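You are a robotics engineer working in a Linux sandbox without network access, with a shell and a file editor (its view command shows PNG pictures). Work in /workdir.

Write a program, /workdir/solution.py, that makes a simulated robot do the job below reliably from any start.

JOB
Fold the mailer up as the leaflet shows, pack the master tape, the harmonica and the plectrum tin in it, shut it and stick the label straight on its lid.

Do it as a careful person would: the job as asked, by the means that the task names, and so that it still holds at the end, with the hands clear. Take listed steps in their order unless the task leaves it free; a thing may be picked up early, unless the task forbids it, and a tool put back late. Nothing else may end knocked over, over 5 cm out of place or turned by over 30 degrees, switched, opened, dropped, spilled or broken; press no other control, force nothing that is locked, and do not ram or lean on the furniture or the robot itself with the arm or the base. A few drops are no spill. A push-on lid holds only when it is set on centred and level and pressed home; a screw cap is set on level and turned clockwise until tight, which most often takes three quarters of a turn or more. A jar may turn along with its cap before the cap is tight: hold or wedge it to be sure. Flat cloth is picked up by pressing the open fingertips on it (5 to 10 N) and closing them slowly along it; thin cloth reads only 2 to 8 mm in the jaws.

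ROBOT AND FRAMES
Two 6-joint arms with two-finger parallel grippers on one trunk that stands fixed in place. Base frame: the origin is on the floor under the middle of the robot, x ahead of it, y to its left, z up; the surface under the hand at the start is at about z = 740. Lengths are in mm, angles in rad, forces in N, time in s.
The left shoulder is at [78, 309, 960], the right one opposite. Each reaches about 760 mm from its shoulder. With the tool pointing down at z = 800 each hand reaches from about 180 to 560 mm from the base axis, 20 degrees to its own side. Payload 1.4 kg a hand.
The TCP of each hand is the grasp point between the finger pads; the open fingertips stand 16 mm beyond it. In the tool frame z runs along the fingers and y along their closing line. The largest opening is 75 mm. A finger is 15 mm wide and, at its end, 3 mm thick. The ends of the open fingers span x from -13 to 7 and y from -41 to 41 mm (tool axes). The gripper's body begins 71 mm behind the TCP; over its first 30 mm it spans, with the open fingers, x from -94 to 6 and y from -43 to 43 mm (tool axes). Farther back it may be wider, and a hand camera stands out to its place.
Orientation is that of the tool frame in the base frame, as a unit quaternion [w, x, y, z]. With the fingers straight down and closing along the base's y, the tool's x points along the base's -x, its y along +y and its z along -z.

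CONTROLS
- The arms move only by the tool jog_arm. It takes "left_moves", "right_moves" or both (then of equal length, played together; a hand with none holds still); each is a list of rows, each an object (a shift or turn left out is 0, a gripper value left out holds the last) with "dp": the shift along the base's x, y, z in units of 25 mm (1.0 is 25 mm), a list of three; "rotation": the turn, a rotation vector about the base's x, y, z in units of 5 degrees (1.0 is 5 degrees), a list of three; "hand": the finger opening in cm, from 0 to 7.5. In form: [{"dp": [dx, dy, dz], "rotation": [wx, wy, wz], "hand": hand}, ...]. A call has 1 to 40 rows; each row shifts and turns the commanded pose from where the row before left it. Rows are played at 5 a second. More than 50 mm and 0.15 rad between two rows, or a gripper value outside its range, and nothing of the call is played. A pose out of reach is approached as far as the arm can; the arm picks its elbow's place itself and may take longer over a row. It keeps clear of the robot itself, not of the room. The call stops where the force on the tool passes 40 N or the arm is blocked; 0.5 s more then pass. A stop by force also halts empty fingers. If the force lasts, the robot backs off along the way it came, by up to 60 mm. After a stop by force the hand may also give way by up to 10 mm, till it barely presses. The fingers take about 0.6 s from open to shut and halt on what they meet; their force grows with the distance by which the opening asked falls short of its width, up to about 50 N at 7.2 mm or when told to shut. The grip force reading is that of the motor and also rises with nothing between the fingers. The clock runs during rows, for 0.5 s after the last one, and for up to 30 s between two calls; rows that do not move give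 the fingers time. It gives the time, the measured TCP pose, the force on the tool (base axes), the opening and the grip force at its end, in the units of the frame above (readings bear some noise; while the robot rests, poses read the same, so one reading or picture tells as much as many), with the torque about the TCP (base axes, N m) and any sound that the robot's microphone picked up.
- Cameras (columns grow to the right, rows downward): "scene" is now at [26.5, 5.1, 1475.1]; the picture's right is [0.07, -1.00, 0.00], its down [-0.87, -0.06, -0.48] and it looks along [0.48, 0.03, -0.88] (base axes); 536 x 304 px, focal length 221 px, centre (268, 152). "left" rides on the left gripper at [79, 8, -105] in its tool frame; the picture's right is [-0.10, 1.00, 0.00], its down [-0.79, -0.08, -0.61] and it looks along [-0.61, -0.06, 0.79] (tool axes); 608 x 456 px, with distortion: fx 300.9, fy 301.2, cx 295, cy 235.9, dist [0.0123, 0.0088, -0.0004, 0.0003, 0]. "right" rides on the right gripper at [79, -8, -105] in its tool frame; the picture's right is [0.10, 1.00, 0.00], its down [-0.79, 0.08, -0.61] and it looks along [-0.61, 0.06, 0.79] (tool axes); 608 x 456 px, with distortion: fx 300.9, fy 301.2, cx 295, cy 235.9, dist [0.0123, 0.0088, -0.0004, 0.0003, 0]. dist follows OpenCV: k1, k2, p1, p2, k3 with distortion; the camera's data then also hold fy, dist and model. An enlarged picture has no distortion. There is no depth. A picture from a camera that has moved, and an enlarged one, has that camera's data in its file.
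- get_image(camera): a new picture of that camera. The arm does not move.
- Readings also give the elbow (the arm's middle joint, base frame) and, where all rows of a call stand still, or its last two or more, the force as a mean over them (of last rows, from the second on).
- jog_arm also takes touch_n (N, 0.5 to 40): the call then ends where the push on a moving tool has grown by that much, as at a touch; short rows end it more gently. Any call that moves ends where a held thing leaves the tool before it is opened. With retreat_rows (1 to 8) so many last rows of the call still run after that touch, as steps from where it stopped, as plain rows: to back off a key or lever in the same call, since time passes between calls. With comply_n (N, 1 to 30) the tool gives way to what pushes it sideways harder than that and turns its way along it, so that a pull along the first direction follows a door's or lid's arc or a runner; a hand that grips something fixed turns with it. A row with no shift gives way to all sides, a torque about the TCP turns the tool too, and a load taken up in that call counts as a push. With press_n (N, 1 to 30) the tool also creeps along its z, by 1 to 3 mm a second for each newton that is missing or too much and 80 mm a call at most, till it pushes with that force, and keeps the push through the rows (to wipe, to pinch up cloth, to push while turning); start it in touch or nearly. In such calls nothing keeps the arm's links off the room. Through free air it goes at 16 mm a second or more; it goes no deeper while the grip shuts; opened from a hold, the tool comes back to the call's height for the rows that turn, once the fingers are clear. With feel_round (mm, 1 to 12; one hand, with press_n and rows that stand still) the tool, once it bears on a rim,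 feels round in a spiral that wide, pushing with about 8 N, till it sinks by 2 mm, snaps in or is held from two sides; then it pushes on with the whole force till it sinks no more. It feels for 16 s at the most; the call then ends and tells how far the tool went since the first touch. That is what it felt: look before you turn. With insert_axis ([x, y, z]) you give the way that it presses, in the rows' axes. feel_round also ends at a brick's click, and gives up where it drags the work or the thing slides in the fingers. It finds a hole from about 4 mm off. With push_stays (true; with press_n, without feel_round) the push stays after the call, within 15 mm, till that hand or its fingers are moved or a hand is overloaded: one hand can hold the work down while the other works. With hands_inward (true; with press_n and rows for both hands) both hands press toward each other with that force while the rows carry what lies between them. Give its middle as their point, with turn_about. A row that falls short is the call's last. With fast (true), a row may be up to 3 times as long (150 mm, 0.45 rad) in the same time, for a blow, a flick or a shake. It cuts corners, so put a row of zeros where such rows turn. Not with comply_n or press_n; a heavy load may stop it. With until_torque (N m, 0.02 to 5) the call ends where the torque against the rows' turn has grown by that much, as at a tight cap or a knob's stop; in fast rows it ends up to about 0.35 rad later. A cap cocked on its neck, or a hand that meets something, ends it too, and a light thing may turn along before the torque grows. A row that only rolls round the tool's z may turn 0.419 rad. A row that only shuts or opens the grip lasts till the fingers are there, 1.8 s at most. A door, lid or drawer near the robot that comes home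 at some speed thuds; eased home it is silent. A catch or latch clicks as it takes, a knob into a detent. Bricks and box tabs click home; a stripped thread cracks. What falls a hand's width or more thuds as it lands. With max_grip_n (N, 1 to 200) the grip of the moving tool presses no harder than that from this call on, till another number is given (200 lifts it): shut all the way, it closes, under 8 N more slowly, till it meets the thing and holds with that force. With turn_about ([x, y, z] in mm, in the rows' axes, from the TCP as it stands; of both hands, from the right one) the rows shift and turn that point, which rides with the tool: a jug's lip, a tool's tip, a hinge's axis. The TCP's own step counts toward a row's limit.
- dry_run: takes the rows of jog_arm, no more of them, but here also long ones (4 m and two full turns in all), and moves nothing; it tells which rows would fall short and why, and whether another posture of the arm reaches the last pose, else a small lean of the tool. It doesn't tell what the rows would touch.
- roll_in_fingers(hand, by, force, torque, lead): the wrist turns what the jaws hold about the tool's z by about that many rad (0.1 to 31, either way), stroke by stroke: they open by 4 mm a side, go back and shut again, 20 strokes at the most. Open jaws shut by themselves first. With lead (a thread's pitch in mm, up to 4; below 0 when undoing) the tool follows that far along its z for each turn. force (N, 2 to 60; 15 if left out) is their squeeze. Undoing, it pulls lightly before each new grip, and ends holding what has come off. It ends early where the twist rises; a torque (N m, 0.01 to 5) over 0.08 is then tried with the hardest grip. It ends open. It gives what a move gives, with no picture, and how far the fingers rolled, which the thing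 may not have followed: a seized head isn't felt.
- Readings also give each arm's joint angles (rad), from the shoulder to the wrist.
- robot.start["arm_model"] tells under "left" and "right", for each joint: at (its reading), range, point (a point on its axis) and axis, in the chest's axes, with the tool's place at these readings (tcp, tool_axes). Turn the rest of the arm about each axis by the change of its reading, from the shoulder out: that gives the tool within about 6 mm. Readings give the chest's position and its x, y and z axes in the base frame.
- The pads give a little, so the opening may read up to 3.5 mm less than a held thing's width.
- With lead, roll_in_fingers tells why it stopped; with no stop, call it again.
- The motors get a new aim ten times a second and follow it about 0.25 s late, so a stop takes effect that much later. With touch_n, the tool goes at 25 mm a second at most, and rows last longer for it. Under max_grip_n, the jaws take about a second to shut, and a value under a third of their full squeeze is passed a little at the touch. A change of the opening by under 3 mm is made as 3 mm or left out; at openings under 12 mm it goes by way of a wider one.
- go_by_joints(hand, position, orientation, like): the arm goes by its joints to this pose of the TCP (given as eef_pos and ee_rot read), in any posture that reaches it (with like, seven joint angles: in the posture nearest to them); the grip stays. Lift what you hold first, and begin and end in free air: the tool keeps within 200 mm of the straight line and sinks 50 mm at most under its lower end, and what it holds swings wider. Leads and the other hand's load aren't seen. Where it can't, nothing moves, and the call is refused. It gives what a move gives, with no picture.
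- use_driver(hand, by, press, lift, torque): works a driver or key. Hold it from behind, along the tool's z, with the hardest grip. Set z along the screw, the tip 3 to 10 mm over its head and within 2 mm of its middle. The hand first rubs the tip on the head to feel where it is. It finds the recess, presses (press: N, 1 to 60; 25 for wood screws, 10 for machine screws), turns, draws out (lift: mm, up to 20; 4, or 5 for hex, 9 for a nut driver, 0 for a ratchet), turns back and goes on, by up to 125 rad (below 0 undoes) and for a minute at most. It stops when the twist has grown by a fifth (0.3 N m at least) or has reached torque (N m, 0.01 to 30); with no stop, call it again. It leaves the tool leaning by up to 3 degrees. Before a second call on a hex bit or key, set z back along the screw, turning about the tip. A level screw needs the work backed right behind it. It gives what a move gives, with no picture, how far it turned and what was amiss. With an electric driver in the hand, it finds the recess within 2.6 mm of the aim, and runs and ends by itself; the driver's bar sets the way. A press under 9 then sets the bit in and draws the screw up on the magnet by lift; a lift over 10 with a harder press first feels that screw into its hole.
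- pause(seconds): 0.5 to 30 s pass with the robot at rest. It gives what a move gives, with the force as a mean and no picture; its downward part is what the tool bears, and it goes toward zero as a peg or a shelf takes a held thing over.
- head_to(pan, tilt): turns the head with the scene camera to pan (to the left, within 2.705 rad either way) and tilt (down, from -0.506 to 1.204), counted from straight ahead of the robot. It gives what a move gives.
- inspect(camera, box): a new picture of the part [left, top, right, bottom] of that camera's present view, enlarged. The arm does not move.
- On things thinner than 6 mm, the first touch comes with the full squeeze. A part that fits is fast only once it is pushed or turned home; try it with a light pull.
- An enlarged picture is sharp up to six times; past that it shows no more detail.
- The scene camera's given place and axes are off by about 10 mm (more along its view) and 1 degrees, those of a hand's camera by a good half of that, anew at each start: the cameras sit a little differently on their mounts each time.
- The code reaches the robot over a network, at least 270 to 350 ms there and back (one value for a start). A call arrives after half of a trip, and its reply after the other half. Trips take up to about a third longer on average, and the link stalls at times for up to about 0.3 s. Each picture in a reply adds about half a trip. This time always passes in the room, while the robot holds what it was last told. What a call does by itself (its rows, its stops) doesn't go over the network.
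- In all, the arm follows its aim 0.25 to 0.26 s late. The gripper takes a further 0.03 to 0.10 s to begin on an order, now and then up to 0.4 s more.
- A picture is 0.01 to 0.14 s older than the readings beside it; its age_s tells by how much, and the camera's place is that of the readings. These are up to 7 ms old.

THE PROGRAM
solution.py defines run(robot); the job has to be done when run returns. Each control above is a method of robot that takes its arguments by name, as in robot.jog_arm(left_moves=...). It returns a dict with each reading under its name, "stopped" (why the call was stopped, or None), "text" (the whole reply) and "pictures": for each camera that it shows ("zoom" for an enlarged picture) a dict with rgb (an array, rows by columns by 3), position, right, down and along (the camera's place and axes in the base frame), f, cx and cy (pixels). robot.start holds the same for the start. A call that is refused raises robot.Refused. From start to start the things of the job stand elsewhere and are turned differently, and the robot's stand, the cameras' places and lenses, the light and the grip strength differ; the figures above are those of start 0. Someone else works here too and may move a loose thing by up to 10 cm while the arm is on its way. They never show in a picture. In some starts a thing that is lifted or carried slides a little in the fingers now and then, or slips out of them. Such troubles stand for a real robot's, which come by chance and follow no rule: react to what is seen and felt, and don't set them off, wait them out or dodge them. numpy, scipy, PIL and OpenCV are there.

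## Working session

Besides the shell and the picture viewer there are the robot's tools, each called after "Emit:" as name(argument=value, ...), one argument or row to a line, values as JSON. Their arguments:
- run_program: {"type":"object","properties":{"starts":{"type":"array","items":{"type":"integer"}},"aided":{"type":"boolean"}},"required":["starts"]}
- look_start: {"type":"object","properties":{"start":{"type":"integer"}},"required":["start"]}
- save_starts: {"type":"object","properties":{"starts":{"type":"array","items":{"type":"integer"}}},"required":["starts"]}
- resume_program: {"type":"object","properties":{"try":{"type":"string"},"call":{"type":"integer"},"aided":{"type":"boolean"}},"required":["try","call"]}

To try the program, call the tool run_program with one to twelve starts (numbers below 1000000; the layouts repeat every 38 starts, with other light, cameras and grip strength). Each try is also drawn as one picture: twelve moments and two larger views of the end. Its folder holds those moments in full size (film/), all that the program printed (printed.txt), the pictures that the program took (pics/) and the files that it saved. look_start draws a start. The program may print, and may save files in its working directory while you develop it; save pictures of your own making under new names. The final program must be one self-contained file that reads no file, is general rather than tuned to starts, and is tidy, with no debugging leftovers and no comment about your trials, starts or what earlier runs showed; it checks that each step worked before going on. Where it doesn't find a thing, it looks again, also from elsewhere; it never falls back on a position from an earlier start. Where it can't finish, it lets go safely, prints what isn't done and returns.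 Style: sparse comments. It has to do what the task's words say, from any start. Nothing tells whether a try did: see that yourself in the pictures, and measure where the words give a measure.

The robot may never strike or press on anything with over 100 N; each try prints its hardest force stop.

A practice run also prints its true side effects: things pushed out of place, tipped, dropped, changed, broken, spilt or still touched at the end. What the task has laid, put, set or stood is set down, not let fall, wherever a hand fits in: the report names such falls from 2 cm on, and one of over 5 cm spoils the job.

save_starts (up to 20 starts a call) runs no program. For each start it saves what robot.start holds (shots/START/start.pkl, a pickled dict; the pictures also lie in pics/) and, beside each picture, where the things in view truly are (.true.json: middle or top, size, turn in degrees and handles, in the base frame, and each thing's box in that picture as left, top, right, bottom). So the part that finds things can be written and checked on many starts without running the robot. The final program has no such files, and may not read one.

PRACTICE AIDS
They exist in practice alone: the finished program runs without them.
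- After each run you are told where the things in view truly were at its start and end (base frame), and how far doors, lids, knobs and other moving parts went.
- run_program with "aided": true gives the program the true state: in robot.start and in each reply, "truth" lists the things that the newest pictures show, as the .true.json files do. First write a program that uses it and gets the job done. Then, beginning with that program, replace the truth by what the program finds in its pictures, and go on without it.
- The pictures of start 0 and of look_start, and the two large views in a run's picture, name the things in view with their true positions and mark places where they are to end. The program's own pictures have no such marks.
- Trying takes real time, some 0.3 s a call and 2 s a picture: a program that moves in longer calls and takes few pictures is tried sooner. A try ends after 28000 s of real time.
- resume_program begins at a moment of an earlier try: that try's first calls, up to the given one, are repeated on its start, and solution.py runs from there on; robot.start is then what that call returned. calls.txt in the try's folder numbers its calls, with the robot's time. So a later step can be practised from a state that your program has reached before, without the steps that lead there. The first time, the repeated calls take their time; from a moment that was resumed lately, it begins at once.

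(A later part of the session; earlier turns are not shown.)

View /workdir/view/a.png

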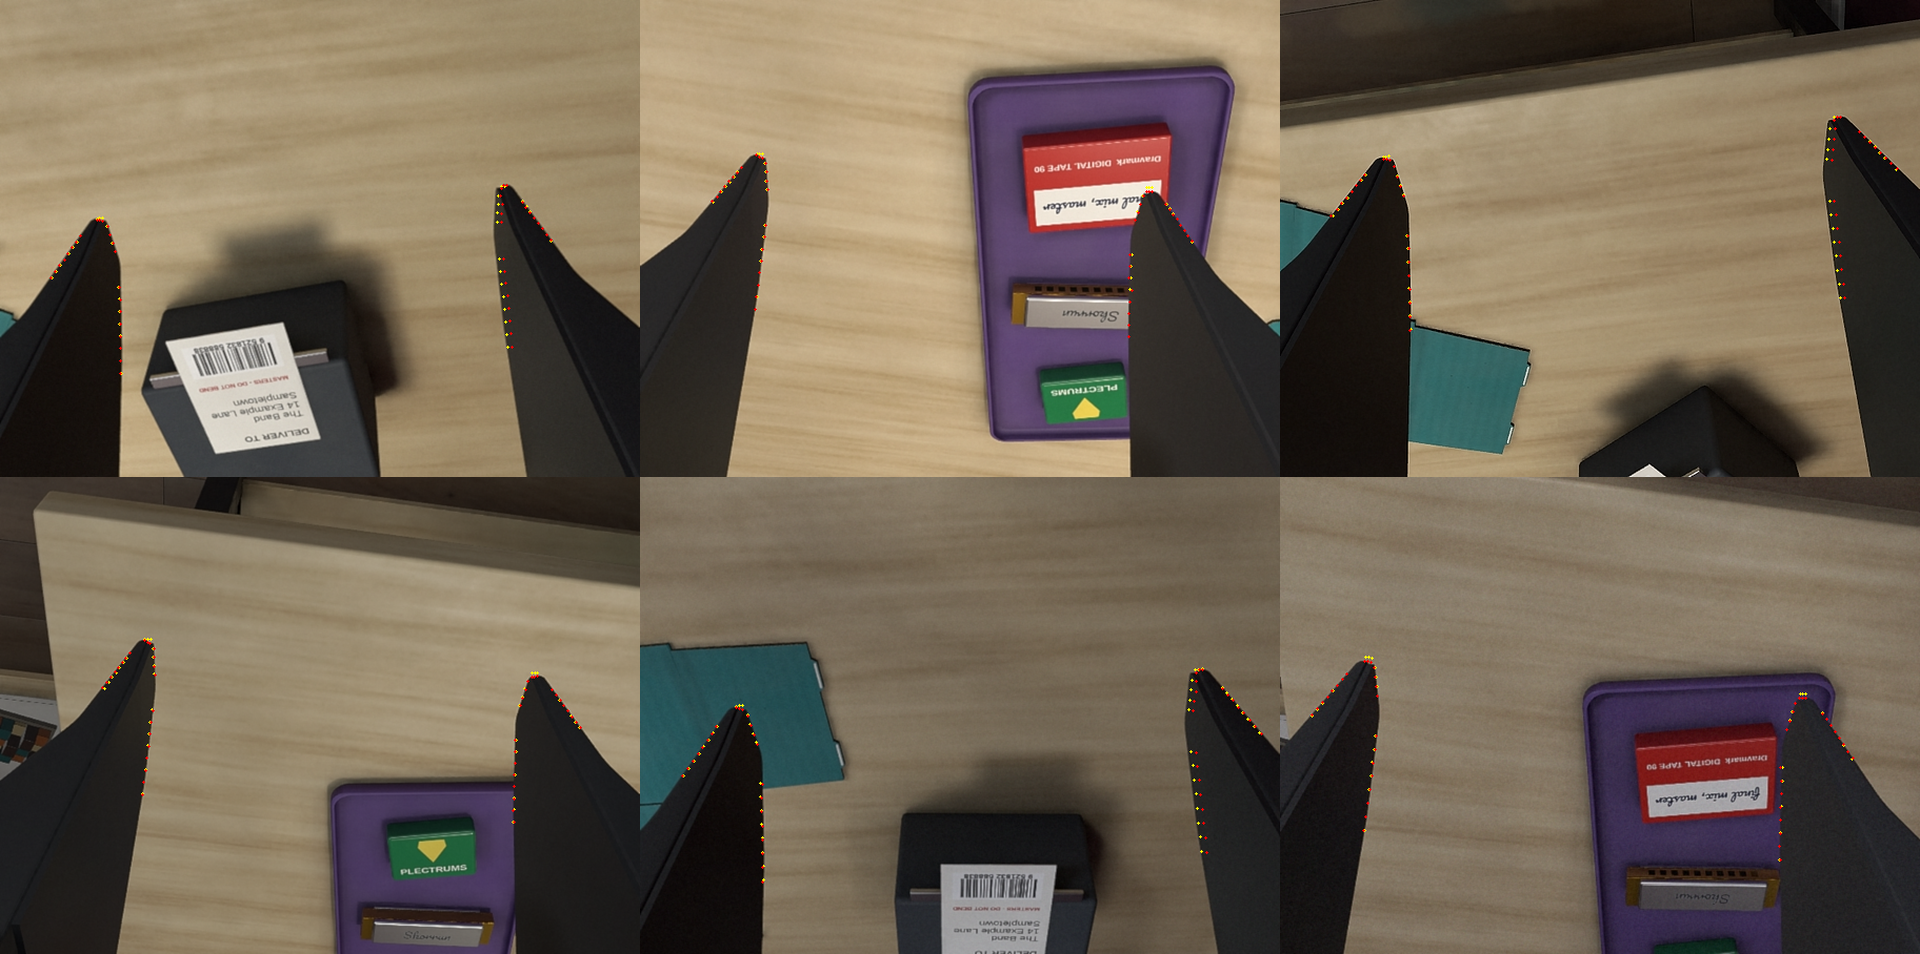

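```bash
cd /workdir; ls; wc -l *.py
```

```text
__pycache__
an1.pkl
an1.py
an10.py
an11.py
an12.py
an2.py
an3.py
an4.py
an5.py
an6.py
an7.py
an8.py
an9.py
arm.py
bak1
c1.py
c2.py
c3.py
c4.py
c5.py
cal.py
check.py
dev.py
dev2.py
devrun.py
draw.py
ends.sh
f1.py
fake.py
foot.py
geo.py
job.py
kin.py
label.py
layouts.py
lg.sh
lid.py
model.py
mont.py
opt.py
p1.py
pack.py
pics
plan.py
recs.py
rect.py
rig.py
room.py
rr.py
runs
see.py
shots
solution.py
start0
start21.py
sv.py
t1.py
t2.py
t3.py
t4.py
t5.py
t6.py
t7.py
task.py
tv.py
view
    20 an1.py
    33 an10.py
    17 an11.py
    19 an12.py
    25 an2.py
    14 an3.py
    12 an4.py
    11 an5.py
    10 an6.py
    11 an7.py
    12 an8.py
    24 an9.py
   152 arm.py
    18 c1.py
    23 c2.py
    24 c3.py
     9 c4.py
     8 c5.py
   148 cal.py
    63 check.py
    68 dev.py
    61 dev2.py
    19 devrun.py
     7 draw.py
    40 f1.py
    50 fake.py
    54 foot.py
    27 geo.py
   128 job.py
    95 kin.py
    67 label.py
    26 layouts.py
   128 lid.py
   216 model.py
    19 mont.py
    16 opt.py
    27 p1.py
    56 pack.py
   172 plan.py
     6 recs.py
    23 rect.py
   224 rig.py
    95 room.py
     6 rr.py
    65 see.py
    19 solution.py
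     6 start21.py
    10 sv.py
    18 t1.py
    25 t2.py
    11 t3.py
    11 t4.py
     8 t5.py
    15 t6.py
    15 t7.py
   213 task.py
     7 tv.py
  2706 total
```

```bash
cd /workdir; cat kin.py model.py arm.py
```

```text
import numpy as np
from scipy.spatial.transform import Rotation as Rot

SIDE = {'left': 1, 'right': -1}
Q_LOW = np.array([-2.583, -1.536, 0.035, -1.536, 0.035, -2.059])
Q_HIGH = np.array([3.019, 2.059, 3.054, 1.536, 3.107, 2.059])


def unit(v):
    v = np.asarray(v, float)
    return v / np.linalg.norm(v)


def rot(axis, deg):
    return Rot.from_rotvec(unit(axis) * np.radians(deg)).as_matrix()


def rx(a):
    c, s = np.cos(a), np.sin(a)
    return np.array([[1, 0, 0], [0, c, -s], [0, s, c]])


def ry(a):
    c, s = np.cos(a), np.sin(a)
    return np.array([[c, 0, s], [0, 1, 0], [-s, 0, c]])


def rz(a):
    c, s = np.cos(a), np.sin(a)
    return np.array([[c, -s, 0], [s, c, 0], [0, 0, 1]])


def pose(p, R=None):
    T = np.eye(4)
    T[:3, 3] = p
    if R is not None:
        T[:3, :3] = R
    return T


def apply(T, p):
    return np.asarray(p, float) @ T[:3, :3].T + T[:3, 3]


def inv(T):
    return pose(-T[:3, :3].T @ T[:3, 3], T[:3, :3].T)


def rotvec(R):
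    return Rot.from_matrix(R).as_rotvec()


def turn(v):
    return Rot.from_rotvec(v).as_matrix()


def tool_axes(z, x):
    z = unit(z)
    x = unit(np.asarray(x, float) - z * np.dot(x, z))
    return np.column_stack([x, np.cross(z, x), z])


def chain(hand, q):
    """Joint points, joint axes and the tool pose for six joint angles."""
    s = SIDE[hand]
    steps = [((60, 300 * s, 960), rz, -s * q[0], (0, 0, -s)),
             ((20, 0, 0), ry, q[1], (0, 1, 0)),
             ((0, 0, 264), ry, q[2] - np.pi / 2, (0, 1, 0)),
             ((245, 0, 60), ry, q[3] - np.pi / 2, (0, 1, 0)),
             ((0, 0, -74), rx, s * (q[4] - np.pi / 2), (s, 0, 0)),
             ((0, 0, -35.3), rz, s * q[5], (0, 0, s))]
    p, R, points, axes = np.zeros(3), np.eye(3), [], []
    for shift, f, angle, axis in steps:
        p = p + R @ shift
        R = R @ f(angle)
        points.append(p)
        axes.append(R @ axis)
    return np.array(points), np.array(axes), pose(p + R @ (-44, 0, -131), R @ np.diag([-1., 1, -1]))


def ik(hand, T):
    """Joint angles for a tool pose and the margin (rad) to the nearest limit."""
    s = SIDE[hand]
    w = apply(T, (-44, 0, -166.3)) - (60, 300 * s, 960)
    heading = np.arctan2(w[1], w[0])
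    M = rz(-heading) @ T[:3, :3] @ np.diag([-1., 1, -1])
    pitch, yaw, roll = np.arctan2(M[0, 2], M[2, 2]), -np.arcsin(np.clip(M[1, 2], -1, 1)), np.arctan2(M[1, 0], M[1, 1])
    a, b = np.hypot(w[0], w[1]) - 20 + 74 * np.sin(pitch), w[2] + 74 * np.cos(pitch)
    fore, d = np.hypot(245, 60), np.hypot(a, b)
    c = (d * d - 264 ** 2 - fore ** 2) / (2 * 264 * fore)
    bend = np.arccos(np.clip(c, -1, 1))
    q1 = np.arctan2(a, b) - np.arctan2(fore * np.sin(bend), 264 + fore * np.cos(bend))
    q2 = bend + np.arctan2(60, 245)
    q = np.array([-s * heading, q1, q2, pitch + np.pi - q1 - q2, np.pi / 2 + s * yaw, s * roll])
    return q, min((q - Q_LOW).min(), (Q_HIGH - q).min(), bend if c < 1 else 1 - c)
import cv2
from functools import cached_property, lru_cache
from scipy.ndimage import map_coordinates
from kin import *


def mirrored(points, sx=1, sy=1):
    return [(x * sx, y * sy) for x, y in points]


def both_sides(half):
    return half + mirrored(half[::-1], -1)


def both_ends(half):
    return half + mirrored(half[::-1], 1, -1)


def make_panels():
    """name: (parent, point on the crease, axis of the crease, outline); x to the right, y toward the lid."""
    panels = {
        'floor': (None, None, None, both_sides([(83.3, -56.5), (83.3, 56.5)])),
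        'front': ('floor', (0, -56.5), (-1, 0), both_sides([(80, -56.5), (80, -127.4), (11, -127.4), (9.5, -122), (5.5, -118)])),
        'back': ('floor', (0, 56.5), (1, 0), both_sides([(80, 56.5), (80, 127.2)])),
        'lid': ('back', (0, 127.2), (1, 0), both_sides([(72.3, 127.2), (72.3, 237.2)])),
        'tuck': ('lid', (0, 237.2), (1, 0), both_sides([(67, 237.2), (67, 278), (64.5, 288), (59, 295), (52, 299.5), (43, 301.3)]))}
    ear = [(80, 59.2), (127.5, 59.2), (131.7, 63.5), (131.7, 109.5), (106.5, 123.5), (80, 125.4)]
    wing = [(72.3, 129.5), (83, 130.5), (93, 134.5), (105, 143), (118, 157), (133.2, 175.5), (133.2, 208), (72.3, 229.5)]
    for s, n in ((-1, 'L'), (1, 'R')):
        for name, parent, x, outline in (
                ('outer', 'floor', 83.3, both_ends([(83.3, 56.5), (91, 57.9), (154.3, 57.9)])),
                ('top', 'outer' + n, 154.3, both_ends([(154.3, 53.7), (161.1, 53.6)])),
                ('inner', 'top' + n, 161.1, both_ends([(161.1, 53.6), (228.7, 50.8)])),
                ('fear', 'front', 80, mirrored(ear, 1, -1)), ('bear', 'back', 80, ear), ('wing', 'lid', 72.3, wing)):
            panels[name + n] = (parent, (s * x, 0), (0, -s), mirrored(outline, s))
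    return panels


PANELS = make_panels()
CARD = 1.0


def panel_poses(angles):
    out = {'floor': pose((0, 0, CARD))}
    for name, (parent, point, axis, _) in PANELS.items():
        if parent:
            a = np.radians(angles.get(name, 0))
            R = rx(a * axis[0]) if axis[0] else ry(a * axis[1])
            p = np.array([*point, 0.])
            out[name] = out[parent] @ pose(p - R @ p, R)
    return out


def make_samples(step=4):
    out = {}
    for name, (_, _, _, outline) in PANELS.items():
        a = np.array(outline, float)
        b = np.roll(a, -1, 0)
        way = np.sign(np.sum(a[:, 0] * b[:, 1] - a[:, 1] * b[:, 0]))
        rows = []
        for p, q in zip(a, b):
            n = int(np.linalg.norm(q - p) / step)
            d = unit(q - p)
            rows += [(*(p + (q - p) * (i + .5) / n), 0, *d * way, 0) for i in range(n)]
        out[name] = np.array(rows)
    return out


def make_cloud(outline, step=10):
    outline = np.array(outline, 'f4')
    lo, hi = outline.min(0), outline.max(0)
    xs, ys = (np.linspace(a, b, int((b - a) / step) + 2) for a, b in zip(lo, hi))
    return np.array([(x, y, 0) for x in xs for y in ys if cv2.pointPolygonTest(outline, (float(x), float(y)), True) > -3])


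SAMPLES = make_samples()
CLOUDS = {name: make_cloud(panel[3]) for name, panel in PANELS.items()}


TINTS = {'wood': (0, 0), 'grey': (-.34, -.06), 'teal': (-.95, .26), 'green': (-.9, .72), 'purple': (-.55, -.42), 'maroon': (-.05, -.5),
         'red': (1, -.62), 'yellow': (.75, .3), 'brown': (.62, -.05)}


class View:
    hidden = wood = None

    def __init__(self, pic):
        self.rgb = pic['rgb']
        self.T = pose(pic['position'], np.column_stack([pic['right'], pic['down'], pic['along']]))
        self.T[:3, :3] = Rot.from_matrix(self.T[:3, :3]).as_matrix()
        self.f = np.array([pic['f'], pic.get('fy', pic['f'])])
        self.c = np.array([pic['cx'], pic['cy']]) - .5
        self.k = pic.get('dist', [0, 0, 0, 0, 0])
        self.size = self.rgb.shape[1::-1]
        smooth = cv2.GaussianBlur(self.rgb.astype('f4'), (0, 0), .8)
        r, g, b = np.moveaxis(smooth, -1, 0)
        self.smooth = smooth
        self.chroma = (g + b) / 2 - r
        self.teal = (self.chroma > .09 * (r + g + b) + 2) & (g - r > .09 * (r + g + b) + 2) & (b - r > .4 * (g - r))

    @cached_property
    def tint(self):
        r, g, b = np.moveaxis(np.log(self.smooth + 6), -1, 0)
        return np.stack([r - b, g - (r + b) / 2, (r + g + b) / 3], -1)

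    def wood_tint(self, points):
        uv = self.project(points).reshape(-1, 2)
        x, y = uv[self.inside(uv)].round().astype(int).T
        r, g, b = self.smooth[y, x].T
        return np.median(self.tint[y, x][(r > g) & (g > b) & (r < 1.5 * g) & (r > 1.1 * b) & (r > 50) & (self.hidden[y, x] == 0)], 0)

    @cached_property
    def colours(self):
        tint = self.tint - self.wood
        nearest = np.argmin([np.sum((tint[..., :2] - t) ** 2 * (1, 2.5), -1) for t in TINTS.values()], 0)
        return np.select([(tint[..., 2] < -1.05) & (nearest < 2), (tint[..., 2] > -.42) & (nearest == 1)], [len(TINTS), len(TINTS) + 1], nearest)

    def weighed(self, other=0., **weights):
        """A picture of weights, by the colour of each pixel; zero where an arm is in the way."""
        return np.array([weights.get(name, other) for name in (*TINTS, 'dark', 'white')], 'f4')[self.colours] * (self.hidden == 0)

    def project(self, points, T=None):
        c = apply(inv(self.T if T is None else T), points)
        xy = c[..., :2] / np.maximum(c[..., 2:], 10)
        r2 = np.minimum(np.sum(xy ** 2, -1, keepdims=True), 4)
        k1, k2, p1, p2 = self.k[:4]
        skew = 2 * xy * (xy @ (p2, p1))[..., None] + r2 * (p2, p1)
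        return (xy * (1 + k1 * r2 + k2 * r2 ** 2) + skew) * self.f + self.c

    def rays(self, pixels):
        xy = (np.asarray(pixels, float) - self.c) / self.f
        r2 = np.sum(xy ** 2, -1, keepdims=True)
        xy = xy / (1 + self.k[0] * r2 + self.k[1] * r2 ** 2)
        return np.concatenate([xy, np.ones_like(r2)], -1) @ self.T[:3, :3].T

    def on_level(self, pixels, z):
        d = self.rays(pixels)
        return self.T[:3, 3] + d * ((z - self.T[2, 3]) / d[..., 2:])

    def sample(self, image, pixels, order=1):
        return map_coordinates(image, [pixels[..., 1], pixels[..., 0]], order=order, mode='nearest')

    def inside(self, pixels, margin=2):
        return np.all((pixels > margin) & (pixels < np.array(self.size) - 1 - margin), -1)


def silhouette(view, box, angles, T=None):
    mask = np.zeros(view.size[::-1], np.uint8)
    for name, P in panel_poses(angles).items():
        outline = np.array([(x, y, 0) for x, y in PANELS[name][3]])
        uv = view.project(apply(box @ P, outline), T)
        cv2.fillPoly(mask, [np.round(uv * 8).astype(np.int32)], 1, shift=3)
    return mask


def find_edges(view, box, angles, reach, T=None, names=None):
    """Points of the model's outline, and where the teal ends beside each of them in the picture."""
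    mask = silhouette(view, box, angles, T)
    found = {}
    steps = np.arange(-reach - 3, reach + 3.1, .5)
    for name, P in panel_poses(angles).items():
        if names and name not in names:
            continue
        s = SAMPLES[name]
        uv = view.project(apply(box @ P, s[:, :3]), T)
        d = view.project(apply(box @ P, s[:, :3] + s[:, 3:]), T) - uv
        n = d[:, ::-1] * (1, -1) / (np.linalg.norm(d, axis=1, keepdims=True) + 1e-9)
        a, b = (view.sample(mask, uv + k * n, 0).astype(int) for k in (2.5, -2.5))
        n = n * (b - a)[:, None]
        ok = (a != b) & view.inside(uv) & (view.sample(mask, uv + 6 * n, 0) == 0) & (view.sample(view.hidden, uv, 0) == 0)
        if not ok.any():
            continue
        line = uv[ok, None] + steps[:, None] * n[ok, None]
        chroma, teal = view.sample(view.chroma, line), view.sample(view.teal.astype('f4'), line) > .5
        fall = (chroma[:, 4:-8] - chroma[:, 8:-4])
        good = teal[:, :-12] & ~teal[:, 12:] & view.inside(line[:, 12:]) & view.inside(line[:, :-12])
        good &= view.sample(view.hidden, line[:, 12:], 0) == 0
        i = np.argmax(fall * good / (1 + (steps[6:-6] / reach) ** 2), 1).clip(1, fall.shape[1] - 2)
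        j = np.arange(len(i))
        lo, mid, hi = fall[j, i - 1], fall[j, i], fall[j, i + 1]
        shift = steps[6:-6][i] + .25 * np.clip((lo - hi) / np.minimum(lo - 2 * mid + hi, -1e-3), -2, 2)
        keep = good[j, i] & (mid > 3)
        found[name] = (s[ok][keep, :3], n[ok][keep], (uv[ok] + shift[:, None] * n[ok])[keep], ok.sum())
    return found


def edge_errors(view, box, angles, edges, T=None):
    poses = panel_poses(angles)
    out = [np.sum((view.project(apply(box @ poses[name], p), T) - uv) * n, 1) for name, (p, n, uv, _) in edges.items()]
    return np.concatenate(out + [np.zeros(0)])


def fit(views, state, sigma, reaches=(16, 10, 6, 4, 3, 3), names=None):
    """Robust fit of parameters x; state(x) gives the box pose, its angles and the camera poses."""
    sigma = np.asarray(sigma, float)
    x = np.zeros(len(sigma))
    for reach in reaches:
        box, angles, cams = state(x * sigma)
        edges = [find_edges(v, box, angles, reach, T, names) for v, T in zip(views, cams)]

        def errors(y):
            box, angles, cams = state(y * sigma)
            return np.concatenate([edge_errors(v, box, angles, e, T) for v, e, T in zip(views, edges, cams)])
        for _ in range(3):
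            e = errors(x)
            J = np.column_stack([(errors(x + .01 * d) - e) * 100 for d in np.eye(len(x))])
            w = .1 / (1 + (e / (reach / 3)) ** 2) ** 2 * (3 / reach) ** 2
            H = J.T @ (J * w[:, None]) + np.eye(len(x))
            x = x - np.linalg.solve(H, J.T @ (w * e) + x)
    e = errors(x)
    total = sum(v[3] for d in edges for v in d.values())
    return x * sigma, np.linalg.inv(H) * np.outer(sigma, sigma), int(np.sum(np.abs(e) < 1.5)), total


def nudge(x):
    return pose(x[:3], turn(np.radians(x[3:6])))
from model import *
from functools import lru_cache

TABLE = 740.
HANDS = ('left', 'right')
FRICTION = np.radians([.35, .37, .34, .59, .65, .61])
LOAD_FRICTION = np.radians([.094, .094, .1, .33, .6, .5])
SAG = np.radians([0, .023, .033, 0, 0, 0])
STIFFNESS = np.array([80., 80., 80., 10., 10., 10.])
DELAY = np.array([.3, .3, .3, .75, .75, .75])
FINGER = [(16, -4, 2.5), (-8, -28, 6), (-35, -54, 19), (-49, -78, 27), (-51, -93, 28), (-66, -93, 28)]
TIP = np.array([1., 0, 16])
MODEL_MEAN = np.r_[np.zeros(18), 0, 0, .08, .3, .3, .1, -.15, -.08, -.03, 0, -.05, -.07]
MODEL_SIGMA = np.r_[[10] * 3, 1, 1, 1.5, 1.5, 1, 1, 3, 2, 2, [4] * 3, [.5] * 3, .02, .05, .08, .15, .15, .1, [.1] * 6]


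def block(x, y, z):
    return np.array([(a, b, c) for a in x for b in y for c in z], float)


BALL = np.vstack([np.eye(3), -np.eye(3), block(*[(-.58, .58)] * 3)])


def hand_parts(opening):
    """Convex pieces of the gripper and its camera, in the tool frame."""
    parts = []
    for s in (-1, 1):
        cuts = [block((x, 6), (s * opening / 2, s * (opening / 2 + t)), (z,)) for z, x, t in FINGER]
        parts += [np.vstack(pair) for pair in zip(cuts, cuts[1:])]
    return parts + [block((-94, 6), (-44, 44), (-66, -86)), block((-73, -15), (-29, 29), (-86, -140)),
                    block((-94, -70), (-16, 16), (-86, -104)), block((-20, 70), (-12, 12), (-113, -123)),
                    block((66, 98), (-22, 22), (-102, -134))]


def filled(part, step=20):
    """Points throughout a piece that is given by its eight corners."""
    p = part.reshape(2, 2, 2, 3)
    for axis in range(3):
        a, b = np.moveaxis(p, axis, 0)
        p = np.moveaxis(np.linspace(a, b, int(np.abs(b - a).max() / step) + 2), 0, axis)
    return p.reshape(-1, 3)


@lru_cache(None)
def hand_points(opening):
    return np.vstack([filled(p) for p in hand_parts(opening)])


def arm_points(hand, q, opening):
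    points, _, T = chain(hand, q)
    spine = [*points[1:5], apply(T, (-44, 0, -140))]
    links = [np.linspace(a, b, n)[:, None] + r * BALL for a, b, n, r in zip(spine, spine[1:], (8, 9, 3, 3), (45, 42, 38, 33))]
    return np.vstack([apply(T, hand_points(round(opening)))] + [p.reshape(-1, 3) for p in links])


def gravity_torque(points, axes, T):
    masses = ((1, (points[1] + points[2]) / 2, 1.4), (2, (points[2] + points[3]) / 2, 1.), (3, points[4], .45),
              (4, points[5], .4), (5, apply(T, (-30, 0, -100)), .8))
    out = np.zeros(6)
    for last, c, m in masses:
        d = c - points[:last + 1]
        out[:last + 1] += .00981 * m * (d[:, 0] * axes[:last + 1, 1] - d[:, 1] * axes[:last + 1, 0])
    return out


def between(A, B, t):
    return pose(A[:3, 3] + t * (B[:3, 3] - A[:3, 3]), turn(t * rotvec(B[:3, :3] @ A[:3, :3].T)) @ A[:3, :3])


def gap(A, B):
    return np.linalg.norm(A[:3, 3] - B[:3, 3]), np.degrees(np.linalg.norm(rotvec(A[:3, :3] @ B[:3, :3].T)))


def read_pose(reply, hand):
    w = reply[hand + '_ee_rot']
    return pose(reply[hand + '_eef_pos'], Rot.from_quat([*w[1:], w[0]]).as_matrix())


class Arm:
    """One arm: what its motors read, where that truly puts the hand, and what to command."""
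    load = np.zeros((0, 3))

    def __init__(self, hand, reply):
        self.hand, self.side = hand, SIDE[hand]
        self.model = MODEL_MEAN.copy()
        self.command = read_pose(reply, hand)
        self.read(reply)
        self.grip = self.opening
        self.way = np.zeros(6)
        self.aim = self.at
        self.push = np.zeros(3)
        self.sightings, self.fingers, self.lost = [], None, False

    def read(self, reply):
        self.q = ik(self.hand, read_pose(reply, self.hand))[0]
        self.lag = ik(self.hand, self.command)[0] - self.q
        self.opening = reply[self.hand + '_opening']
        self.felt = np.array(reply.get(self.hand + '_mean force', reply[self.hand + '_wrist_force']))

    def true_pose(self, q, way, model=None):
        m = self.model if model is None else model
        off = m[6:12] + m[18:24] * gravity_torque(*chain(self.hand, q)) + m[24:] * way
        centre = pose((380, 0, 800))
        return centre @ nudge(m[:6]) @ inv(centre) @ chain(self.hand, q + np.radians(off))[2]

    @property
    def slack(self):
        return np.clip(np.degrees(self.lag) / .4, -1, 1)

    @property
    def at(self):
        return self.true_pose(self.q, self.slack)

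    def joints_for(self, T, way=0):
        N = T
        for _ in range(3):
            q, margin = ik(self.hand, N)
            N = N @ inv(self.true_pose(q, way)) @ T if margin > -.3 and np.allclose(chain(self.hand, q)[2], N, atol=1) else N
        return ik(self.hand, N)

    def margin(self, T):
        return self.joints_for(T)[1]

    def yielding(self, q, force, way=0):
        """How far each motor has to be driven past q for the joints to move this way and the fingertips to push with this force."""
        points, axes, T = chain(self.hand, q)
        torque, weight = np.cross(axes, apply(T, TIP) - points) @ force / 1000, gravity_torque(points, axes, T)
        return torque / STIFFNESS + way * (FRICTION + LOAD_FRICTION * np.abs(torque - weight)) - SAG * weight

    def compliance(self):
        """How far the fingertips give to a force, in mm/N."""
        points, axes, T = chain(self.hand, self.q)
        J = np.cross(axes, apply(T, TIP) - points)
        return J.T @ (J / STIFFNESS[:, None]) / 1000

    def rows(self, poses, pushes):
        """Commanded poses that lead the joints' friction and delay, so that the hand itself follows the given ones."""
        path, drive = [self.q], []
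        for T, push in zip(poses, pushes):
            q = self.joints_for(T, self.way)[0]
            self.way = np.clip(self.way + (q - path[-1]) / np.radians(.12), -1, 1)
            path.append(q)
            drive.append(q + self.yielding(q, push, self.way))
        for i in range(len(drive) - 1):
            drive[i] += DELAY * (path[i + 2] - path[i]) / 2
        return [chain(self.hand, np.clip(u, Q_LOW + .004, Q_HIGH - .004))[2] for u in drive]

    def links(self):
        points, _, _ = chain(self.hand, self.q)
        shift = self.at[:3, 3] - chain(self.hand, self.q)[2][:3, 3]
        return [np.vstack([points[i] + shift + r * BALL, points[i + 1] + shift + r * BALL])
                for i, r in ((1, 50), (2, 62), (3, 62), (4, 50))]
```

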